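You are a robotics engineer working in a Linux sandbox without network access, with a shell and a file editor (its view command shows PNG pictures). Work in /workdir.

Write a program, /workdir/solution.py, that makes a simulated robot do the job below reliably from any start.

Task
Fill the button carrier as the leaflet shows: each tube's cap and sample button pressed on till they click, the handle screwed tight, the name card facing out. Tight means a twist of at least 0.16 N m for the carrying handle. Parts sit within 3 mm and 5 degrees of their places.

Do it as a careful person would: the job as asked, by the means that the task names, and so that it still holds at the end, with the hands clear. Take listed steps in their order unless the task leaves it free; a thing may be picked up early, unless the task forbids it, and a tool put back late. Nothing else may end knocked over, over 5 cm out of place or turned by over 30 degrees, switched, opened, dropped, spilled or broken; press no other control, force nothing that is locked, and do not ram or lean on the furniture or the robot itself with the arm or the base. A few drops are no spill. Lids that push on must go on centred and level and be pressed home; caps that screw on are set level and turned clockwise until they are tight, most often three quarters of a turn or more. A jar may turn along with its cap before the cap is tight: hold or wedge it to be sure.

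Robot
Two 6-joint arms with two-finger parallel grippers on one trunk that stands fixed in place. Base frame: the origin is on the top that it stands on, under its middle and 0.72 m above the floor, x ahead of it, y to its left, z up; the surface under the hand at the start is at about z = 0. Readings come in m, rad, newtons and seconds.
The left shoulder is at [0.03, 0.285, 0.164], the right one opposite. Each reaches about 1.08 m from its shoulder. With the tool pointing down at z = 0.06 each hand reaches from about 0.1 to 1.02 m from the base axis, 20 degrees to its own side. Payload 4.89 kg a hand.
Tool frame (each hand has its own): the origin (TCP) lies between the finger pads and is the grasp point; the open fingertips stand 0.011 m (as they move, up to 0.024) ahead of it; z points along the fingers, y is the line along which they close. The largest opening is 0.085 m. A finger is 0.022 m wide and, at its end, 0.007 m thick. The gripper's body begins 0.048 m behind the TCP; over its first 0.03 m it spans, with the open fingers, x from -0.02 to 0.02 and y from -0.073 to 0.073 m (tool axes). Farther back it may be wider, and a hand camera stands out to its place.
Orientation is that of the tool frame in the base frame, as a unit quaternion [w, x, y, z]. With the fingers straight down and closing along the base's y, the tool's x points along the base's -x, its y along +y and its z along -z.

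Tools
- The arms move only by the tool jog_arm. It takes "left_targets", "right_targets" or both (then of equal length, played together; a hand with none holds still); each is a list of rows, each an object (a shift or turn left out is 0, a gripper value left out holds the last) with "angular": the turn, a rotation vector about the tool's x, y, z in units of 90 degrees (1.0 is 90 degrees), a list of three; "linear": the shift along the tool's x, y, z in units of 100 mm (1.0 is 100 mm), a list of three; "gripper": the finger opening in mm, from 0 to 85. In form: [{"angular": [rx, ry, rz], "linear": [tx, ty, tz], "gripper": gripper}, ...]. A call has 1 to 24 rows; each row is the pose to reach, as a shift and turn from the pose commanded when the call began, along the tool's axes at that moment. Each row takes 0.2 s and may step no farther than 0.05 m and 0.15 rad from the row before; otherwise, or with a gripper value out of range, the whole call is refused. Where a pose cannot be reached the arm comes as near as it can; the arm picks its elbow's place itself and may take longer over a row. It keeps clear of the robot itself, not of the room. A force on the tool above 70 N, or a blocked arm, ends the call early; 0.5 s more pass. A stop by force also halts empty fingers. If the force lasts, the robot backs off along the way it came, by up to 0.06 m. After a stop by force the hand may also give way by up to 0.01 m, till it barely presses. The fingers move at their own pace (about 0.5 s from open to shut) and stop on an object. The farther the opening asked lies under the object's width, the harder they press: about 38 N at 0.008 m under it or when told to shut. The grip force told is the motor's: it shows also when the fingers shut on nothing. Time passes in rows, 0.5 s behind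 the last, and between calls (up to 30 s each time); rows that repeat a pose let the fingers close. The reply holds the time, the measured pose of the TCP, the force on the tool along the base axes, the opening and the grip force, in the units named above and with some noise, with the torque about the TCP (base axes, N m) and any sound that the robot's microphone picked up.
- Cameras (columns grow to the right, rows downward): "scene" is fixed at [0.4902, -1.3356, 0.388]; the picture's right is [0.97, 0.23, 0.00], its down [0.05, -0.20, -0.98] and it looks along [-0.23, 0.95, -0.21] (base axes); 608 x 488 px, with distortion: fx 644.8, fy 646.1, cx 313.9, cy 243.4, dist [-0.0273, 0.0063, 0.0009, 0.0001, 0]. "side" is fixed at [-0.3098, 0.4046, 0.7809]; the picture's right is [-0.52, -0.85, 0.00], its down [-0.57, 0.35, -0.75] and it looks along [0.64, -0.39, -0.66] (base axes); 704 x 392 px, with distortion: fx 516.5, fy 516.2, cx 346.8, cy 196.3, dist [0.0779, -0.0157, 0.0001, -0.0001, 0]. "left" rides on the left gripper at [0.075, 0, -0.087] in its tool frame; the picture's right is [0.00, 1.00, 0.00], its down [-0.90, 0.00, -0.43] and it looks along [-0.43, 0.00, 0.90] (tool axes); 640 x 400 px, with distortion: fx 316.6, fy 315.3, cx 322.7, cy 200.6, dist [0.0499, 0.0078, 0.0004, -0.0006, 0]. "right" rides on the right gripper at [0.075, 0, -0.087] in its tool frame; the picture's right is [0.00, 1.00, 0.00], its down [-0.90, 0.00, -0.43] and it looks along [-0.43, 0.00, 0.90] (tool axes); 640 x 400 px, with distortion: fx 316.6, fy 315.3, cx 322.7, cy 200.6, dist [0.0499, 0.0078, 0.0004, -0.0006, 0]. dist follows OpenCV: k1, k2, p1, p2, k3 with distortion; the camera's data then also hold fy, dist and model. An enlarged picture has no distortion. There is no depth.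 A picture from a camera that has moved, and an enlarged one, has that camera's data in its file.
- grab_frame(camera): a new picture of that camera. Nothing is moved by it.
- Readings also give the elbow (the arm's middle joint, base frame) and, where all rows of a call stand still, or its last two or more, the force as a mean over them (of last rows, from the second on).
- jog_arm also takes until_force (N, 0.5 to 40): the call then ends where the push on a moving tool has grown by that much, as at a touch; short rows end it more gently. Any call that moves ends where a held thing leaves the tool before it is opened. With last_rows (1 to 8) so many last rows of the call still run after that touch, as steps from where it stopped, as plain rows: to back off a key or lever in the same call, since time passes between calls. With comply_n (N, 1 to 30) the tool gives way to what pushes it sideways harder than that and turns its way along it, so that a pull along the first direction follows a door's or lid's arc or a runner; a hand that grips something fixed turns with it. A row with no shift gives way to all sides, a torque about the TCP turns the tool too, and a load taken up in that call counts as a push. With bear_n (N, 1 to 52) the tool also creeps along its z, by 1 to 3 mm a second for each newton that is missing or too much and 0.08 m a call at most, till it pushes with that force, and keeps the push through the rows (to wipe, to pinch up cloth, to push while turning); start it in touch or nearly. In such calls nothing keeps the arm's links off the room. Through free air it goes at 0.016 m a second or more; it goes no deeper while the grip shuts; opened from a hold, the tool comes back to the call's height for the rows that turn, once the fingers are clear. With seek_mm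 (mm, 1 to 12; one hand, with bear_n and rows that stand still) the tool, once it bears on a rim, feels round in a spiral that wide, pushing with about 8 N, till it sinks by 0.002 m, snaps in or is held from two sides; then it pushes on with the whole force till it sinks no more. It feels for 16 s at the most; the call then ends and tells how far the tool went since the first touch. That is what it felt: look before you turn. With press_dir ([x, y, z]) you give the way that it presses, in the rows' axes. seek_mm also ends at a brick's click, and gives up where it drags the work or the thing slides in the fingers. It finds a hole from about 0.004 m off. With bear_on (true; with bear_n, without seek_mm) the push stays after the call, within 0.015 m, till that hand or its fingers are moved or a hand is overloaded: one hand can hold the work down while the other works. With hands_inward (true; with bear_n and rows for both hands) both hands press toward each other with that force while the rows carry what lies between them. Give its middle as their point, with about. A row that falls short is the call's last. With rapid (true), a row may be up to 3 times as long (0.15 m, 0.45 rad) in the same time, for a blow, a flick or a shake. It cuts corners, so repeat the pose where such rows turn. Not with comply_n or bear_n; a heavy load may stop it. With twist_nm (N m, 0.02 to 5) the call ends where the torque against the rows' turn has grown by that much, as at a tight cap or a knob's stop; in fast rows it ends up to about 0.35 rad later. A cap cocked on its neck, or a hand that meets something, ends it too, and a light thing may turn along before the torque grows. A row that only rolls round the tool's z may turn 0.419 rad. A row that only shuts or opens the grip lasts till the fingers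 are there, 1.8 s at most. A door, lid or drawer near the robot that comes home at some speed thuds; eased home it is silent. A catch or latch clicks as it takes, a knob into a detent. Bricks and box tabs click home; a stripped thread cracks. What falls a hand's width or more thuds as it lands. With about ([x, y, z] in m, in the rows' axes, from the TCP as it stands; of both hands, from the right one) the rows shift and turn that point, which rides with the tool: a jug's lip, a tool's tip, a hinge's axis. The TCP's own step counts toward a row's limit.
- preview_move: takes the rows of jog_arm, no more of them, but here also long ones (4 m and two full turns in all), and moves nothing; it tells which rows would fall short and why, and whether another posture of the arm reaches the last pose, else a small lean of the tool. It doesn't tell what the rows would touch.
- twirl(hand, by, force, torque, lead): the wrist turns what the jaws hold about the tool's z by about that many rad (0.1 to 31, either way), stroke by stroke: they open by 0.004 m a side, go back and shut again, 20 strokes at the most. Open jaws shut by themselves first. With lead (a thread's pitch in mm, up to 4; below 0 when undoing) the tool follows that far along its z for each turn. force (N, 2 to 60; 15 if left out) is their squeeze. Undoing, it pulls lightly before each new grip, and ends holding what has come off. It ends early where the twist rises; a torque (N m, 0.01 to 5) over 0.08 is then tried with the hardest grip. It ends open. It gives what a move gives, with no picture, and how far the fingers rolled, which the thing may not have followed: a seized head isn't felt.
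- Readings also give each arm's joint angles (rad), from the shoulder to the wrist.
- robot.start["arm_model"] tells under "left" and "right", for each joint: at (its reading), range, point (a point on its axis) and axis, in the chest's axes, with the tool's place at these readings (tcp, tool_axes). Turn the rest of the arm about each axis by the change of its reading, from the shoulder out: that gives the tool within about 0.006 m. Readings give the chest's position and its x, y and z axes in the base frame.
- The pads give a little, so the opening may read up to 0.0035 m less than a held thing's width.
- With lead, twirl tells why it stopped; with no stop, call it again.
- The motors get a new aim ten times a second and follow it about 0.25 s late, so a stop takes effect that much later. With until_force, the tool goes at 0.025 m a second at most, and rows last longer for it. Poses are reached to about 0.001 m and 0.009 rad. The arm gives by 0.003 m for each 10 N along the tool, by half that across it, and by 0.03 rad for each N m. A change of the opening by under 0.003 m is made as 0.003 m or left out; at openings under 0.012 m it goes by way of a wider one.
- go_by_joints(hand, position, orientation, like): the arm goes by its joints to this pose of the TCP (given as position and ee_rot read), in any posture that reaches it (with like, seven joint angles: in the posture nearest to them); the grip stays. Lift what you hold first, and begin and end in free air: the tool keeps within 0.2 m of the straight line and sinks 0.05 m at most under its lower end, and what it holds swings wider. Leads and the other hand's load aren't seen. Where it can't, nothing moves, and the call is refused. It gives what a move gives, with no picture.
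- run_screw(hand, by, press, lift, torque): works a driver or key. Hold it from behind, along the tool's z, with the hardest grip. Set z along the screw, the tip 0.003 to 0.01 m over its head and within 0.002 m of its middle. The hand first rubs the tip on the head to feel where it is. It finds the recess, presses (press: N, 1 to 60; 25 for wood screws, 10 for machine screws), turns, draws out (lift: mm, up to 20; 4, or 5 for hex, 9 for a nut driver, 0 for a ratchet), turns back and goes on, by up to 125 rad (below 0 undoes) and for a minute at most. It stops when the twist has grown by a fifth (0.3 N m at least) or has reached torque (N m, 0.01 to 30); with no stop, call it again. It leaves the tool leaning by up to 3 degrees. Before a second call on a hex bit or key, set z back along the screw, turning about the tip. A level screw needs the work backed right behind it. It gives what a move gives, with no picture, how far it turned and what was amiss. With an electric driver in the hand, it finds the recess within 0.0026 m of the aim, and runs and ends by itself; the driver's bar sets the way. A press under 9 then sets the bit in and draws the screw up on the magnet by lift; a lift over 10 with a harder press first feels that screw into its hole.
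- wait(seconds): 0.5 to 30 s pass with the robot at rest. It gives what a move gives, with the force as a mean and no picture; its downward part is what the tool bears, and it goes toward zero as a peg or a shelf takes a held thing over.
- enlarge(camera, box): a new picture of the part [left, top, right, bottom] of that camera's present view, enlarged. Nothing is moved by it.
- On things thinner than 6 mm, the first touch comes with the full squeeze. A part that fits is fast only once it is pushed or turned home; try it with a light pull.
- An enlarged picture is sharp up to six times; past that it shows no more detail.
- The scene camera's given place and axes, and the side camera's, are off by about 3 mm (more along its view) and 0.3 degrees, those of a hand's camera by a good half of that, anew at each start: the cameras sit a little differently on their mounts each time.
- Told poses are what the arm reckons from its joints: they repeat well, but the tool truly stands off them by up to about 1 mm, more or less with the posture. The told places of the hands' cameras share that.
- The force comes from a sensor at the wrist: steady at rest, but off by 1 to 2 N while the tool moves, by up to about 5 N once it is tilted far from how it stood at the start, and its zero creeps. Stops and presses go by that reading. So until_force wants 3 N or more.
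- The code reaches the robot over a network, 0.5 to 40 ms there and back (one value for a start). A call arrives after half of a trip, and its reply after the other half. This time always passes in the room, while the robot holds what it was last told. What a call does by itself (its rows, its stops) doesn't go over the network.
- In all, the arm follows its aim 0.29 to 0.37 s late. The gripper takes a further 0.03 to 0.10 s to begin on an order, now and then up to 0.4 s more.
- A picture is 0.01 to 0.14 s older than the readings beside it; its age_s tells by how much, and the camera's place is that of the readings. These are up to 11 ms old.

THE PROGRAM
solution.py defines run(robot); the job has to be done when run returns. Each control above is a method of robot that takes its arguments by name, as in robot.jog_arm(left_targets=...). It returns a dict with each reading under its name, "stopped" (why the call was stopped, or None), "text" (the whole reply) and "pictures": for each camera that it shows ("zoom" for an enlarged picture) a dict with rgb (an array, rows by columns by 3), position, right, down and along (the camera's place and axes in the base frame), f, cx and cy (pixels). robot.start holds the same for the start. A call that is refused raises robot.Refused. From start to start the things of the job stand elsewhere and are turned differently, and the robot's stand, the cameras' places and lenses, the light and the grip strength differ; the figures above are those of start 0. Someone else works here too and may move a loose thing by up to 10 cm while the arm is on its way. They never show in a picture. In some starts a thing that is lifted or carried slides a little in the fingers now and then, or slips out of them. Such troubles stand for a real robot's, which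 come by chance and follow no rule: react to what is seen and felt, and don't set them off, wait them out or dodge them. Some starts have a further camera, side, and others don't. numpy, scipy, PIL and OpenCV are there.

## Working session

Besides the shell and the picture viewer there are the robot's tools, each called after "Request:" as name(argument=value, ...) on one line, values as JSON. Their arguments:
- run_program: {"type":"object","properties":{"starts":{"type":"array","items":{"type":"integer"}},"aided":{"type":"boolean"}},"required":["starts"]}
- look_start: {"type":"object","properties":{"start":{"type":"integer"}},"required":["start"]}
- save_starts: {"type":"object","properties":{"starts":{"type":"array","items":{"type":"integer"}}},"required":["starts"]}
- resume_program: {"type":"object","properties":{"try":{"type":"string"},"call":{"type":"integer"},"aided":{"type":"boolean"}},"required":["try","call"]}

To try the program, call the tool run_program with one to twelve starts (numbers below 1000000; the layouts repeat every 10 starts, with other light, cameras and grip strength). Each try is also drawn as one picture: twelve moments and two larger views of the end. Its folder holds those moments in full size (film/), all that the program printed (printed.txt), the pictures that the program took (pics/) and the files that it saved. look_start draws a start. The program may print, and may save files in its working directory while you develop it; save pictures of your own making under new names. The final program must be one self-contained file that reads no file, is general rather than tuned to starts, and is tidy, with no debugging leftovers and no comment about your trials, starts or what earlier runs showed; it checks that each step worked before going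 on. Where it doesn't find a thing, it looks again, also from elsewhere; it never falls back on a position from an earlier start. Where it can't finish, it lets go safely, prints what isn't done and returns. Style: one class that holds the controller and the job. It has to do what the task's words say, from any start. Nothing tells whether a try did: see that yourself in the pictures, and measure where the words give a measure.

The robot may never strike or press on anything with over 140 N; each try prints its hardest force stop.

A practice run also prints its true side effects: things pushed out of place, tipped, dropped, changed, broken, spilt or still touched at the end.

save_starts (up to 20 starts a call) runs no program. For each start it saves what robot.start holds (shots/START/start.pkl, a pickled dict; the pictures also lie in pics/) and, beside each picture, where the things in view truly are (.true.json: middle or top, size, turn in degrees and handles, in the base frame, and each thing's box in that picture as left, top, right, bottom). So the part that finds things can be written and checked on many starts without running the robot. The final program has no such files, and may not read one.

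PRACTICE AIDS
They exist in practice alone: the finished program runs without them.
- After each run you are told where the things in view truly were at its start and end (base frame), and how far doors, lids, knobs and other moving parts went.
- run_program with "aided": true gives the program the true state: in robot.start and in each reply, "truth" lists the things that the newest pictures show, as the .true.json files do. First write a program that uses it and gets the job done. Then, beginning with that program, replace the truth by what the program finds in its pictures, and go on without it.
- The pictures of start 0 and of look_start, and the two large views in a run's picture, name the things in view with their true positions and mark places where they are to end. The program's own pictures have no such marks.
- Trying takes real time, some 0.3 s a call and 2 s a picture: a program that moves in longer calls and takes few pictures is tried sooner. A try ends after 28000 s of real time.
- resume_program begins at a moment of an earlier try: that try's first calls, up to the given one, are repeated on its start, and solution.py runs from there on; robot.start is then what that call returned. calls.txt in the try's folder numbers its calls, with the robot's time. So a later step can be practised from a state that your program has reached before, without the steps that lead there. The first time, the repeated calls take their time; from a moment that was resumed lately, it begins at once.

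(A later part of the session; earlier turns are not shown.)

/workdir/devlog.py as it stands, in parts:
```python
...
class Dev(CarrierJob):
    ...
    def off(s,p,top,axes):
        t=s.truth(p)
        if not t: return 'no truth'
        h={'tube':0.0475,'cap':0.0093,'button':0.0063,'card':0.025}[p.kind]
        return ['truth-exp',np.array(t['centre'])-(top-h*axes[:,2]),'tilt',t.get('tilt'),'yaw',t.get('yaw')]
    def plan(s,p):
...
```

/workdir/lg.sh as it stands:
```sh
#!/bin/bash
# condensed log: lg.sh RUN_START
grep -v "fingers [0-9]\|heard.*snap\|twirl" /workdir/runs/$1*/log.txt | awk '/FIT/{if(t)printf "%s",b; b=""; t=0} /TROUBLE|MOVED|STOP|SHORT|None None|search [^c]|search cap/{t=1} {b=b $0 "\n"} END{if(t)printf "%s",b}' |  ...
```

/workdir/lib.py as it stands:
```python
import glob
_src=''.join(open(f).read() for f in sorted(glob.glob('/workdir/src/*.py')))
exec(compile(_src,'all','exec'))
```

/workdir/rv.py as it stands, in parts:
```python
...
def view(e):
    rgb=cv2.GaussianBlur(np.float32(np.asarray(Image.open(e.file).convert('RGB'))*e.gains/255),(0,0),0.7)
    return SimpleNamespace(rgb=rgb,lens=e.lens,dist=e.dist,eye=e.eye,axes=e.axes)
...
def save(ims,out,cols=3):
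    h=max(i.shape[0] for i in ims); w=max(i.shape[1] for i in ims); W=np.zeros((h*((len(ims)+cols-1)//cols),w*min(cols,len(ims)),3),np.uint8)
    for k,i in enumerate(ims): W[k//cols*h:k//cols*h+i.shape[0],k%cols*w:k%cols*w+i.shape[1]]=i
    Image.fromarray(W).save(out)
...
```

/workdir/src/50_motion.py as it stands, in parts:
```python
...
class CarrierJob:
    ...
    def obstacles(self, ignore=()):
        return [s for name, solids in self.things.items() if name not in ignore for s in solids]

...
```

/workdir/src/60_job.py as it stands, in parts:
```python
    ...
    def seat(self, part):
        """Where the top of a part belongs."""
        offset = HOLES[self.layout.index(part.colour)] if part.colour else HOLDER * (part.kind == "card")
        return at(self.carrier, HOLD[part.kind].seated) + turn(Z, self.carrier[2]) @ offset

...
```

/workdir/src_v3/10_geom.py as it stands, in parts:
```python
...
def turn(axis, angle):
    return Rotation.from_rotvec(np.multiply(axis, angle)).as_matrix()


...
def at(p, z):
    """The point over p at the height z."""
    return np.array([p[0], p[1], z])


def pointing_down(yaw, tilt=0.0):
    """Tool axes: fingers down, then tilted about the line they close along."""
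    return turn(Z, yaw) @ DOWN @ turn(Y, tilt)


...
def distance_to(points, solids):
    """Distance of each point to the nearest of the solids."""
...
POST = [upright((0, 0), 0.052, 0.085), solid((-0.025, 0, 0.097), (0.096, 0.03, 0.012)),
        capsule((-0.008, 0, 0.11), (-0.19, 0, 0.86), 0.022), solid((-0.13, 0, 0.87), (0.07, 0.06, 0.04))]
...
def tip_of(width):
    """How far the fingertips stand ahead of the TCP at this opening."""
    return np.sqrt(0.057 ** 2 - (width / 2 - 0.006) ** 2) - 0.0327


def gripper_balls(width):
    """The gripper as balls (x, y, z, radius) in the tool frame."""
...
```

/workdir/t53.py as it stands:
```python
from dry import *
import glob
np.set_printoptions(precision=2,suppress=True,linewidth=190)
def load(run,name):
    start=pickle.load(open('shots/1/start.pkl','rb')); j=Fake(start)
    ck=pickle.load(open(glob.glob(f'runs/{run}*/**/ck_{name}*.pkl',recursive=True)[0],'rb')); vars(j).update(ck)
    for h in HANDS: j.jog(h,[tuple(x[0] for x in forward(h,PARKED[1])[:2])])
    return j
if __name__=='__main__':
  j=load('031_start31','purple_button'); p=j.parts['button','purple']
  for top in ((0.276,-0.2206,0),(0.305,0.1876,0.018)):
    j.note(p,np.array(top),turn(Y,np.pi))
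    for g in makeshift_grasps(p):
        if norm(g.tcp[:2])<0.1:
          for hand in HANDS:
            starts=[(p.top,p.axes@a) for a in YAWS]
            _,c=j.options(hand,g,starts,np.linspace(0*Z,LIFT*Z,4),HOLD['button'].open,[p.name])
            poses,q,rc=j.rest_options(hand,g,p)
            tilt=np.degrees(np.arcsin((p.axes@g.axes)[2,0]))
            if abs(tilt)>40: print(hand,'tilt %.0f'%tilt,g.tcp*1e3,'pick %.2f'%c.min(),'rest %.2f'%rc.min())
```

```bash
cd /workdir && for n in 50 51 52 57 58 59; do echo == $n; awk '/FIT card/{p=1} p' runs/032_start$n/log.txt | grep -v "fingers [0-9]\|search\|FIT\|END\|'name'" | sed 's/truth-exp //; s/  */ /g' | cut -c1-150 | head -20; done; grep -A12 "^46[0-2] " runs/032_start53/calls.txt | head -5; ls runs/032_start53/pics | tail -22 | tr '\n' ' '
```

```text
== 50
[1022|437] found (99.0 277.5 58.0) tilt 0 [(-0.0 -3.5 0.0) tilt 0 yaw -98]
[1022|437] plan right True cost 1.128 tilt 0 (-0.0 -34.0 11.1) 1.2
[1026|439] card (-0.6 -2.4 0.0) -1 0 1 [(0.6 -1.1 0.0) tilt 0 yaw -98]
[1026|439] plan right True cost 1.106 tilt 0 (-0.0 -34.0 11.1) 1.4
[1034|442] spot (0.0 0.0 0.0) [1] [(0.6 -1.1 0.0) tilt 0 yaw -98]
[1053|449] seat (127.1 -24.6 59.0) (-0.2 -0.2 0.0) [0.8403 4.215]
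[1053|449] hold 0.0019 25.2 moved (0.0 0.0 0.0) 2.292 [(-0.3 -0.6 -0.3) tilt 0 yaw -90]
[1057|451] lower -0.05771 (-0.2 -0.2 -0.1) (-0.30 -0.10 2.40) True
[1065|455] card (0.0 -1.3 0.0) -1 0.1415 1 [(-0.2 -0.1 0.0) tilt 0 yaw -90]
== 51
[1033|436] found (42.0 277.5 58.0) tilt 0 [(-2.0 -0.5 0.0) tilt 0 yaw -75]
[1033|436] plan right True cost 1.165 tilt 0 (-0.0 -34.0 11.1) 1.6
[1038|438] card (-0.3 0.6 0.0) -1 0 0.8548 [(-1.7 -1.1 0.0) tilt 0 yaw -75]
[1038|438] plan right True cost 1.199 tilt 0 (-0.0 -34.0 11.1) 1.5
[1047|442] spot (0.0 0.0 0.0) [0.9259] [(-1.7 -1.1 0.0) tilt 0 yaw -75]
[1065|449] seat (126.4 -24.3 59.0) (-0.7 -0.9 0.0) [0.7107 4.191]
[1065|449] hold 0.002 23.5 moved (0.0 0.0 0.0) 2.275 [(0.4 0.2 0.4) tilt 0 yaw -90]
[1069|451] lower 11.6 (0.2 0.1 11.6) (-600.0 -400.0 -100.0) True
[1073|454] lower 0.05232 (-0.1 -0.7 0.1) (-0.50 0.40 0.90) True
[1081|458] card (0.7 -0.8 0.0) -1 0.1551 1 [(-1.2 -0.8 0.0) tilt 0 yaw -90]
== 52
[1016|438] found (43.5 243.0 58.0) tilt 0 [(0.5 -1.0 0.0) tilt 0 yaw -97]
[1016|438] plan right True cost 1.142 tilt 0 (-0.0 -34.0 11.1) 1.4
[1021|440] card (0.3 -0.8 0.0) -1 0 0.9839 [(0.2 -0.2 0.0) tilt 0 yaw -97]
[1021|440] plan right True cost 1.174 tilt 0 (-0.0 -34.0 11.1) 1.5
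[1029|443] spot (0.0 0.0 0.0) [1] [(0.2 -0.2 0.0) tilt 0 yaw -97]
[1047|450] seat (126.9 -24.7 59.0) (-0.4 -0.0 0.0) [0.839 4.394]
[1047|450] hold 0.002 34 moved (0.0 0.0 0.0) 2.273 [(0.2 0.3 -0.4) tilt 0 yaw -90]
[1052|452] lower 0.3024 (-0.3 -0.0 0.3) (0.00 0.30 1.50) True
[1061|456] card (-0.3 -0.3 0.0) -1 0.1463 1 [(-0.6 -0.0 0.0) tilt 0 yaw -90]
== 57
[1218|499] found (223.5 391.5 58.0) tilt 0 [(-1.5 -1.5 0.0) tilt 0 yaw -97]
[1218|499] plan right True cost 1.216 tilt 0 (-0.0 -34.0 11.1) 2.2
[1224|501] card (-0.0 -2.4 0.0) -1 0 1 [(-1.5 0.9 0.0) tilt 0 yaw -97]
[1224|501] plan right True cost 1.258 tilt 0 (0.0 34.0 11.1) 2.6
[1234|505] spot (0.0 0.0 0.0) [1] [(-1.5 0.9 0.0) tilt 0 yaw -97]
[1256|513] seat (127.0 25.1 59.0) (-0.0 0.1 0.0) [0.7222 4.135]
[1256|513] hold 0.002 14.9 moved (0.0 0.0 0.0) 2.548 [(-0.2 1.0 -0.6) tilt 0 yaw -90]
[1261|515] lower 0.1175 (0.5 0.2 0.1) (300.0 -700.0 500.0) True
[1269|519] card (0.5 0.5 0.0) -1 0.1679 1 [(-0.5 0.4 0.0) tilt 0 yaw -90]
== 58
[1098|444] found (-51.0 286.5 58.0) tilt 0 [(-0.0 -1.5 0.0) tilt 0 yaw -63]
[1098|444] plan right True cost 1.224 tilt 0 (0.0 34.0 11.1) 2.4
[1116|449] card (1.9 -2.0 0.0) -1 0 0.9516 [(-1.9 0.5 0.0) tilt 0 yaw -63]
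[1116|449] plan right True cost 1.167 tilt 0 (0.0 34.0 11.1) 2.5
[1124|452] spot (0.0 0.0 0.0) [1] [(-1.9 0.5 0.0) tilt 0 yaw -63]
[1142|459] seat (76.9 73.3 59.0) (0.6 -0.6 0.0) [0.5867 3.517]
[1142|459] hold 0.002 36.3 moved (0.0 0.0 0.0) 2.747 [(0.1 1.4 0.6) tilt 0 yaw -90]
[1146|461] lower -0.5389 (-0.4 0.2 -0.5) (-0.70 -1.20 0.90) True
[1157|466] card (0.5 2.5 0.0) -1 0.1382 1 [(-0.4 -0.8 0.0) tilt 0 yaw -90]
== 59
[1323|538] found (-10.5 274.5 58.0) tilt 0 [(-0.5 0.5 0.0) tilt 0 yaw -54]
[1323|538] plan right True cost 1.171 tilt 0 (-0.0 -34.0 11.1) 1.4
[1340|543] card (-0.6 2.1 0.0) -1 0 0.9355 [(0.1 -1.6 0.0) tilt 0 yaw -54]
[1340|543] plan right True cost 1.164 tilt 0 (-0.0 -34.0 11.1) 1.6
[1349|547] spot (0.0 0.0 0.0) [0.9595] [(0.1 -1.6 0.0) tilt 0 yaw -54]
[1371|555] seat (127.9 -24.6 59.0) (-0.2 -0.1 0.0) [0.8167 3.846]
[1371|555] hold 0.0019 28 moved (0.0 0.0 0.0) 2.459 [(-0.1 -1.1 0.5) tilt 0 yaw -90]
[1375|557] lower -0.2722 (-0.3 -0.1 -0.3) (-500.0 -500.0 400.0) True
[1384|561] card (-0.3 -1.3 0.0) -1 0.1389 1 [(-0.7 -0.2 0.0) tilt 0 yaw -90]
460 1117.5 s jog_arm
461 1118.6 s jog_arm
462 1119.7 s jog_arm
463 1120.9 s jog_arm
464 1121.9 s jog_arm
500_zoom.json 500_zoom.png 504_zoom.json 504_zoom.png 512_right.json 512_right.png 545_zoom.json 545_zoom.png 547_zoom.json 547_zoom.png 549_zoom.json 549_zoom.png 551_zoom.json 551_zoom.png 553_zoom.json 553_zoom.png 555_zoom.json 555_zoom.png 565_zoom.json 565_zoom.png 567_zoom.json 567_zoom.png 
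```

```bash
cd /workdir && cat > t54.py <<'E'
from t53 import *
np.set_printoptions(precision=0,suppress=True,linewidth=190)
j=load('032_start53','card'); p=j.parts['card',None]
obs=j.obstacles(['card']); C=turn(Z,j.carrier[2]); seat=j.seat(p)
ys=np.arange(-56,57,4)
print('          ',ys.astype(float))
for w in (0.002,0.006):
 B=gripper_balls(w)
 for lean in (0,4,8,12):
  for up in (0,0.004,0.008):
    row=[]
    for y in ys:
        L=C@turn(Y,-np.radians(lean)); rim=at(seat,0.021)
        ax=L@pointing_down(np.pi/2); tip=rim+L@[0,y/1e3,0.025+up]; tcp=tip-tip_of(0.002)*ax[:,2]
        P=tcp+B[:,:3]@ax.T
        row.append(min((distance_to(P,obs)-B[:,3]).min(),(distance_to(P,POST)-B[:,3]).min()-0.006))
    print(int(w*1e3),'%2d'%lean,int(up*1e3),'   ',np.array(row)*1e3)
E
python3 t54.py
```

```text
           [-56. -52. -48. -44. -40. -36. -32. -28. -24. -20. -16. -12.  -8.  -4.   0.   4.   8.  12.  16.  20.  24.  28.  32.  36.  40.  44.  48.  52.  56.]
2  0 0     [-8. -8. -8. -6. -2.  1.  1. -2. -6. -8. -8. -8. -8. -8. -8. -8. -8. -8. -8. -8. -6. -2.  1.  1. -2. -6. -8. -8. -8.]
2  0 4     [-8. -6. -5. -5. -2.  2.  2. -2. -5. -5. -6. -8. -8. -8. -8. -8. -8. -8. -6. -5. -5. -2.  2.  2. -2. -5. -5. -6. -8.]
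2  0 8     [-8. -6. -4. -1.  1.  3.  3.  1. -1. -4. -6. -8. -8. -8. -8. -8. -8. -8. -6. -4. -1.  1.  3.  3.  1. -1. -4. -6. -8.]
2  4 0     [-7. -7. -5. -2.  1.  4.  4.  1. -2. -5. -7. -7. -7. -7. -7. -7. -7. -7. -7. -5. -3. -3. -3. -3. -3. -3. -5. -7. -7.]
2  4 4     [-3. -3. -3. -1.  2.  5.  5.  2. -1. -3. -3. -3. -3. -3. -3. -3. -3. -3. -3. -3. -1. -1. -1. -1. -1. -1. -3. -3. -3.]
2  4 8     [-2. -0.  1.  2.  4.  7.  7.  4.  2.  1. -0. -2. -3. -3. -2. -3. -3. -2. -0.  1.  2.  2.  2.  2.  2.  2.  1. -0. -2.]
2  8 0     [ -3.  -2.   0.   2.   5.   8.   8.   4.  -0.  -4.  -7. -10. -10. -10. -10. -10. -10. -10. -10. -10. -10. -10. -10. -10. -10. -10. -10. -10. -10.]
2  8 4     [-0.  1.  2.  4.  7.  9.  8.  4.  1. -3. -6. -7. -8. -8. -8. -8. -8. -8. -8. -8. -8. -8. -8. -8. -8. -8. -8. -8. -8.]
2  8 8     [ 4.  4.  5.  7.  9. 11. 10.  6.  3. -0. -3. -4. -4. -4. -4. -4. -4. -4. -4. -4. -4. -4. -4. -4. -4. -4. -4. -4. -4.]
2 12 0     [  3.   4.   6.   8.  10.  11.   7.   3.  -1.  -5.  -9. -13. -14. -14. -14. -14. -14. -14. -14. -14. -14. -14. -14. -14. -14. -14. -14. -14. -14.]
2 12 4     [  6.   6.   8.  10.  12.  11.   7.   3.  -1.  -4.  -8. -12. -12. -12. -12. -12. -12. -12. -12. -12. -12. -12. -12. -12. -12. -12. -12. -12. -12.]
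2 12 8     [ 9.  9. 11. 12. 14. 12.  8.  4.  0. -3. -6. -8. -9. -9. -9. -9. -9. -9. -9. -9. -9. -9. -8. -8. -8. -8. -8. -8. -8.]
6  0 0     [-8. -8. -8. -7. -3.  1.  1. -3. -7. -8. -8. -8. -8. -8. -8. -8. -8. -8. -8. -8. -7. -3.  1.  1. -3. -7. -8. -8. -8.]
6  0 4     [-8. -8. -5. -5. -2.  1.  1. -2. -5. -5. -8. -8. -8. -8. -8. -8. -8. -8. -8. -5. -5. -2.  1.  1. -2. -5. -5. -8. -8.]
6  0 8     [-8. -8. -5. -2.  0.  3.  3.  0. -2. -5. -8. -8. -8. -8. -8. -8. -8. -8. -8. -5. -2.  0.  3.  3.  0. -2. -5. -8. -8.]
6  4 0     [-7. -7. -6. -3. -0.  3.  3. -0. -3. -6. -7. -7. -7. -7. -7. -7. -7. -7. -7. -6. -4. -4. -4. -4. -4. -4. -6. -7. -7.]
6  4 4     [-4. -3. -3. -1.  1.  4.  4.  1. -1. -3. -3. -4. -5. -5. -4. -5. -5. -4. -3. -3. -1. -1. -1. -1. -1. -1. -3. -3. -4.]
6  4 8     [-4. -2. -0.  2.  4.  7.  7.  4.  2. -0. -2. -4. -4. -4. -4. -4. -4. -4. -2. -0.  2.  2.  2.  2.  2.  2. -0. -2. -4.]
6  8 0     [ -4.  -3.  -1.   1.   4.   7.   7.   4.  -0.  -4.  -8. -11. -11. -11. -11. -11. -11. -11. -11. -11. -11. -11. -11. -11. -11. -11. -11. -11. -11.]
6  8 4     [-1.  0.  2.  3.  6.  8.  8.  4.  1. -3. -6. -7. -8. -8. -8. -8. -8. -8. -8. -8. -8. -8. -8. -8. -8. -8. -8. -8. -8.]
6  8 8     [ 2.  4.  5.  6.  8. 11. 10.  6.  3. -0. -2. -4. -4. -4. -4. -4. -4. -4. -4. -4. -4. -4. -4. -4. -4. -4. -4. -4. -4.]
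6 12 0     [  2.   3.   5.   7.   9.  11.   7.   3.  -1.  -5.  -9. -13. -14. -14. -14. -14. -14. -14. -14. -14. -14. -14. -14. -14. -14. -14. -14. -14. -14.]
6 12 4     [  5.   6.   7.   9.  11.  11.   7.   3.  -1.  -4.  -8. -11. -12. -12. -12. -12. -12. -12. -12. -12. -12. -12. -12. -12. -12. -12. -12. -12. -12.]
6 12 8     [  8.   9.  10.  11.  13.  12.   8.   4.  -0.  -4.  -7. -10. -10. -10. -10. -10. -10. -10. -10. -10. -10. -10. -10. -10. -10. -10. -10. -10. -10.]
```

```bash
cd /workdir && cat > t52.py <<'E'
from rv import *
ims=[]
for run,ns in (('032_start53',(447,451,458,487,490,493,496,500,510)),('032_start56',(593,597,605))):
  for e in load(run):
    if e.n>=ns[0] and e.why in('view_card','spot','sight_seat') and len(ims)<12 and (run[-1]=='3' or e.n in ns): print(e.n,e.why,e.hand,e.eye*1e3); ims.append(np.uint8(np.clip(view(e).rgb,0,1)*255))
save(ims,'v/h.png',3)
E
python3 t52.py
```

```text
447 view_card right [286.  320.7 249.6]
451 spot right [154.4 248.1 201.8]
458 sight_seat right [ 126.9 -132.7  192.8]
490 view_card left [168.9 132.1 347.8]
492 view_card left [169.7 131.4 346.2]
494 view_card left [168.5 132.4 347.4]
496 view_card left [169.6 130.2 347.7]
498 view_card left [168.7 131.4 346. ]
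500 view_card left [169.  132.2 347. ]
510 view_card right [ 47.9 -48.1 270.8]
593 view_card right [175.6 225.9 258.4]
597 spot right [ 46.  116.8 208. ]
```

View /workdir/v/h.png

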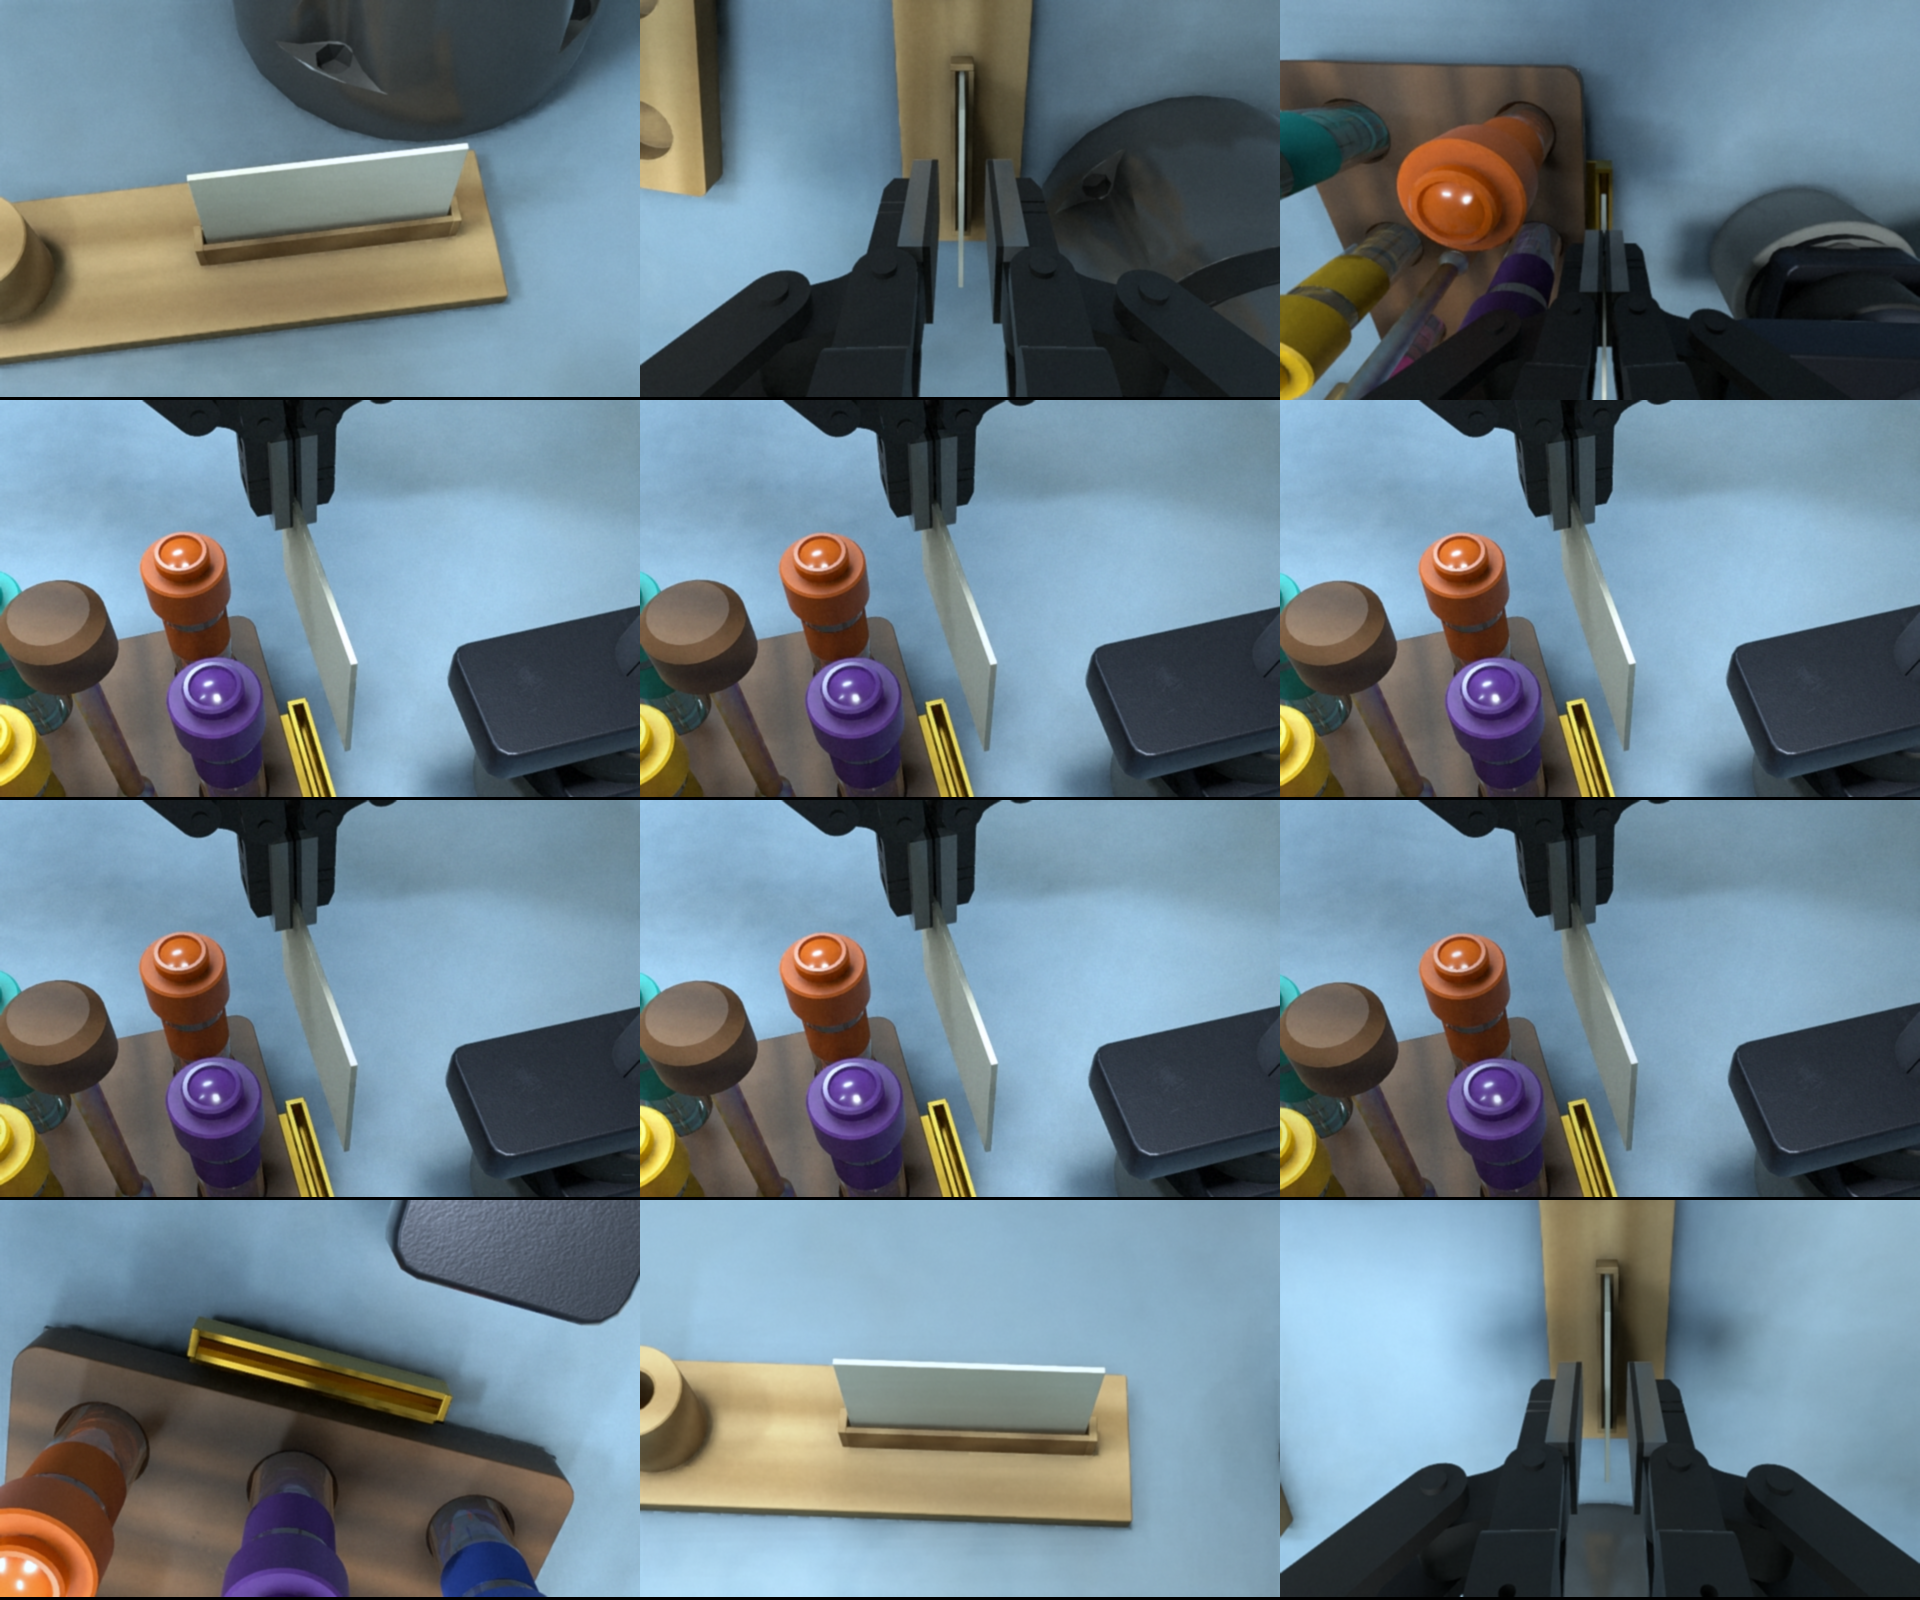

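```bash
cd /workdir && for n in 55 56 57 59; do echo == $n; ./lg.sh 032_start$n | awk '/FIT card/{exit} {print}' | grep -v " seat \| seated " | cut -c1-110; done; for n in 50 51 52 53 54 55 56 57 58 59; do echo -n "$n: "; grep " hold " runs/032_start$n/log.txt | sed 's/.*moved (\([^)]*\)).*/\1/' | awk '{if($3>1.5||$3<-1.5||$1>1.2||$1<-1.2)printf "%d(%s) ",NR,$0}'; echo; done
```

```text
== 55
[386|185] FIT blue cap
[386|185] TROUBLE no hand has room for the blue cap
[386|185] search blue cap (78.7 -320.3 19.0) False
[395|187] found (78.4 -315.5 19.0) tilt 0 [(0.6 0.5 0.3) tilt 0]
[395|187] plan left True cost 2.531 tilt -24 (-11.3 -0.0 8.8) 2.7
[407|191] spot (1.1 1.3 0.0) [0.951 4.781] [(-0.5 -0.8 0.3) tilt 0]
[433|201] hold 0.0365 32 moved (-0.2 0.3 0.1) 3.195 [(-0.2 0.4 -0.4) tilt 0]
[439|203] lower 1.27 (0.5 -0.2 1.3) (-1.40 -1.00 1.10) True
== 56
[198|93] FIT orange tube
[198|93] plan left True cost 0.5432 tilt 0 (0.0 0.0 -8.3) 0.3
[212|97] spot (1.3 0.0 -0.0) [0.9048 3.834] [(0.0 -0.7 0.5) tilt 0]
[232|103] STOP jog_arm stopped in row 13 (left hand): the held thing left the tool; the commanded pose is now 
[235|105] TROUBLE the orange tube is not in the fingers
[235|105] search orange tube (304.1 -90.2 140.1) True
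[257|115] located (319.0 -69.2 95.2) [0.7403 3]
[289|125] located (319.4 -69.1 95.5) [0.7578 3]
[289|125] found (319.4 -69.1 95.0) tilt 0 [(-0.4 0.1 0.5) tilt 0]
[289|125] plan left True cost 0.1565 tilt 0 (0.0 0.0 -8.3) 0.3
[297|127] spot (0.0 0.3 0.0) [0.6583 0.2725] [(-0.4 -0.1 0.5) tilt 0]
[315|135] hold 0.0288 24.9 moved (0.0 -0.3 1.0) 2.34 [(-0.5 -0.1 -0.4) tilt 0]
[321|137] lower -0.9 (0.9 -0.7 -0.9) (0.70 -0.60 1.60) True
[429|189] FIT teal cap
[429|189] plan left True cost 0.3344 tilt 0 (0.0 0.0 6.9) 0.2
[435|192] spot None [0.7647 4.187] None
[435|192] search teal cap (99.5 -244.2 19.0) False
[438|194] found (165.1 -175.1 19.0) tilt 0 [(-1.1 -0.9 0.3) tilt 0]
[438|194] plan left True cost 0.2431 tilt 0 (0.0 0.0 6.9) 0.3
[442|196] spot (-0.4 -0.5 0.0) [0.8922 3.663] [(-0.6 -0.4 0.3) tilt 0]
[459|204] hold 0.036 22.7 moved (-0.5 -0.0 1.0) 3.127 [(-0.2 -0.7 -0.4) tilt 0]
[465|206] lower 0.3032 (-0.4 -0.2 0.3) (0.00 -0.20 1.70) True
[530|240] FIT purple cap
[530|240] plan left True cost 0.7308 tilt 0 (0.0 0.0 6.9) 0.3
[544|245] spot (0.3 1.5 0.0) [0.9118 3.464] [(-0.7 -0.7 0.3) tilt 0]
[564|251] heard thud
[564|251] STOP jog_arm stopped in row 12 (left hand): the held thing left the tool; the commanded pose is now 
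[567|253] TROUBLE the purple cap is not in the fingers
[567|253] search purple cap (194.3 -134.3 139.9) True
[590|262] located (211.6 -175.1 -0.4) [0.4436 3]
[618|271] located (211.7 -174.8 -0.3) [0.5226 3]
[618|271] found (211.7 -174.8 0.0) tilt 180 [(-0.7 -1.2 0.7) tilt 180]
[618|271] plan left False cost 3.461 tilt -45 (-8.4 0.0 -25.5) 11.7
[637|274] spot (-0.3 -0.8 0.0) [0.4885 0.3225] [(-0.5 -0.4 0.7) tilt 180]
[662|284] lower 0.1527 (-0.0 -0.5 0.2) (1.00 0.90 1.90) True
[666|286] search purple cap (91.7 -205.7 18.7) True
[717|298] located (90.7 -207.4 18.6) [0.4652 3]
[744|307] located (90.9 -207.2 17.6) [0.5103 3]
[744|307] found (90.9 -207.2 18.5) tilt 90 [(0.0 -1.2 0.5) tilt 90]
[744|307] plan right True cost 1.974 tilt 45 (10.9 0.0 8.1) 1.6
[773|313] spot (0.0 -1.3 0.0) [0.7021 0.2204] [(0.0 0.1 0.5) tilt 90]
[805|325] carrier (210.4 -24.4 -5.8)
[810|329] hold 0.0365 25.7 moved (0.4 -0.6 -1.1) 2.359 [(0.2 -0.2 0.1) tilt 0]
[815|331] lower 12.11 (0.1 0.5 12.1) (-1.20 2.70 -0.10) True
[819|334] lower 2.337 (0.3 0.6 2.3) (-1.60 2.70 1.90) True
[1194|510] FIT handle
[1194|510] plan right True cost 0.3417 tilt 0 (0.0 0.0 -0.6) 0.2
[1201|514] spot None [0.7654 2.685] None
[1201|514] search handle (43.6 115.1 148.0) False
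[1204|516] found (45.5 113.0 148.0) tilt 0 no truth
[1204|516] plan right True cost 0.2699 tilt 0 (0.0 0.0 -0.6) 0.2
[1206|518] spot None [0.7654 2.685] None
[1206|518] search handle (45.5 113.0 148.0) False
[1208|520] found (45.6 112.9 148.0) tilt 0 no truth
[1208|520] plan right True cost 0.2704 tilt 0 (0.0 0.0 -0.6) 0.2
[1210|522] spot None [0.7654 2.685] None
[1210|522] search handle (45.6 112.9 148.0) False
[1286|551] located (44.5 112.3 148.9) [0.3958 3]
[1321|561] located (45.2 113.5 150.9) [0.4816 3]
[1321|561] found (45.2 113.5 150.9) tilt 0 no truth
[1368|571] hold 0.032 25.2 moved (-0.8 -0.0 2.5) 2.565 no truth
[1373|573] lower 5.389 (0.5 -0.8 5.4) (-0.20 1.00 0.60) True
[1528|587] twist 0.25
== 57
[274|132] FIT yellow cap
[274|132] plan left True cost 1.759 tilt -24 (-6.3 0.0 8.8) 1.6
[286|137] spot None [0.8922 4.929] None
[286|137] search yellow cap (170.1 -359.4 19.0) False
[298|140] found (189.2 -305.4 19.0) tilt 0 [(1.8 -1.6 0.3) tilt 0]
[298|140] plan left True cost 0.5599 tilt 0 (0.0 0.0 6.9) 0.2
[304|143] spot (1.3 -0.1 0.0) [0.9314 3.898] [(0.6 -1.5 0.3) tilt 0]
[330|153] hold 0.0368 19.9 moved (-0.5 -0.0 0.5) 2.997 [(0.5 -0.2 -0.0) tilt 0]
[336|155] lower 0.7006 (0.2 -0.3 0.7) (600.0 -100.0 700.0) True
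[399|190] FIT blue cap
[399|190] plan left True cost 0.5599 tilt 0 (0.0 0.0 6.9) 0.2
[404|193] spot (2.0 0.2 0.0) [0.9118 3.968] [(0.5 -0.6 0.3) tilt 0]
[424|199] heard thud
[424|199] STOP jog_arm stopped in row 19 (left hand): the held thing left the tool; the commanded pose is now 
[428|201] TROUBLE the blue cap is not in the fingers
[428|201] search blue cap (107.5 58.9 161.1) True
[450|210] located (62.8 33.8 0.3) [0.592 3]
[462|216] located (62.8 33.8 10.3) [0 1]
[487|227] located (68.4 29.8 30.0) [0 2]
[511|238] located (62.6 33.2 0.2) [0.6277 3]
[522|244] located (62.6 33.2 10.2) [0 1]
[735|342] FIT yellow button
[735|342] plan left True cost 1.141 tilt 0 (0.0 0.0 14.5) 2.7
[757|349] spot (0.1 0.5 0.0) [0.7654 2.436] [(-0.1 -1.6 0.3) tilt 0]
[775|355] STOP jog_arm stopped in row 8 (left hand): the held thing left the tool; the commanded pose is now t
[778|357] TROUBLE the yellow button is not in the fingers
[778|357] search yellow button (263.4 -133.1 38.5) True
[803|367] located (232.7 -167.8 11.5) [0.5275 3]
[833|377] located (234.9 -166.4 14.4) [0.5351 3]
[833|377] found (234.9 -166.4 11.6) tilt 32 [(1.8 0.3 0.7) tilt 0]
[833|377] plan left True cost 1.099 tilt -12 (-3.6 0.0 15.8) 0.9
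[846|380] spot (0.3 0.0 0.0) [0.7163 0.3763] [(1.5 0.3 0.7) tilt 0]
[867|388] hold 0.0228 19.4 moved (0.3 0.3 0.4) 1.577 [(1.0 0.5 0.9) tilt 32]
[872|390] lower 3.891 (0.1 -0.2 3.9) (0.20 -0.70 1.10) True
[884|398] FIT teal button
[884|398] plan left True cost 0.6753 tilt 0 (0.0 0.0 14.5) 0.3
[889|401] MOVED yellow sample button (253.0 26.0 116.0) (252.0 25.0 111.0) 0
[889|401] spot (-0.3 0.8 0.0) [0.7654 2.319] [(0.1 -1.0 0.3) tilt 0]
[906|409] hold 0.0228 20.5 moved (0.5 -0.0 -0.5) 1.868 [(0.0 -0.8 0.3) tilt 0]
[911|411] lower 2.404 (0.1 -0.2 2.4) (0.10 -0.30 1.50) True
== 59
[731|338] FIT blue button
[731|338] plan right True cost 1.429 tilt 0 (0.0 0.0 14.5) 1.1
[751|344] spot (-0.8 2.3 0.0) [0.7654 2.609] [(0.2 -0.2 0.3) tilt 0]
[768|349] STOP jog_arm stopped in row 22 (right hand): the held thing left the tool; the commanded pose is now
[771|351] TROUBLE the blue button is not in the fingers
[771|351] search blue button (280.5 -298.0 47.4) True
[797|361] located (323.4 -329.4 17.4) [0.529 3]
[827|371] located (323.7 -329.6 16.7) [0.7531 3]
[827|371] found (323.7 -329.6 16.7) tilt 32 [(-1.0 -0.7 -0.3) tilt 32]
[827|371] plan right True cost 4.289 tilt 24 (7.1 0.0 16.3) 1.3
[842|374] spot (0.8 -0.2 0.0) [0.6505 0.3348] [(-1.7 -0.4 -0.3) tilt 32]
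[868|383] hold 0.0227 20.7 moved (2.6 0.3 -2.7) 1.865 [(-0.4 -0.4 -0.2) tilt 4]
[873|385] lower 5.931 (0.1 0.2 5.9) (-0.70 -0.70 1.30) True
[876|388] lower 5.916 (0.0 -0.2 5.9) (-0.60 -0.80 1.90) True
[904|411] TROUBLE the blue button doesn't go in
[910|414] lower 2.217 (-0.5 -0.3 2.2) (400.0 200.0 700.0) True
[914|416] search blue button (306.3 254.5 32.0) True
[930|425] located (308.7 255.2 30.1) [0.7043 3]
[960|435] located (308.6 255.5 30.1) [0.7336 3]
[960|435] found (308.6 255.5 30.1) tilt 32 [(-1.0 -1.3 -0.7) tilt 33]
[960|435] plan right True cost 1.549 tilt 12 (3.6 0.0 15.8) 0.8
[977|439] spot (-0.5 -1.0 0.0) [0.7926 0.3958] [(-0.5 -0.3 -0.7) tilt 33]
[997|447] hold 0.0227 21 moved (0.6 -0.6 -1.4) 1.949 [(-0.4 -0.1 0.3) tilt 3]
[1002|449] lower 4.104 (-0.5 0.4 4.1) (100.0 400.0 700.0) True
50: 
51: 16(1.3 -0.0 -1.3) 
52: 
53: 
54: 
55: 6(-0.0 0.3 3.5) 16(-0.9 0.3 1.8) 
56: 19(-0.8 -0.0 2.5) 
57: 
58: 
59: 2(-0.0 0.6 2.0) 16(2.6 0.3 -2.7) 
```

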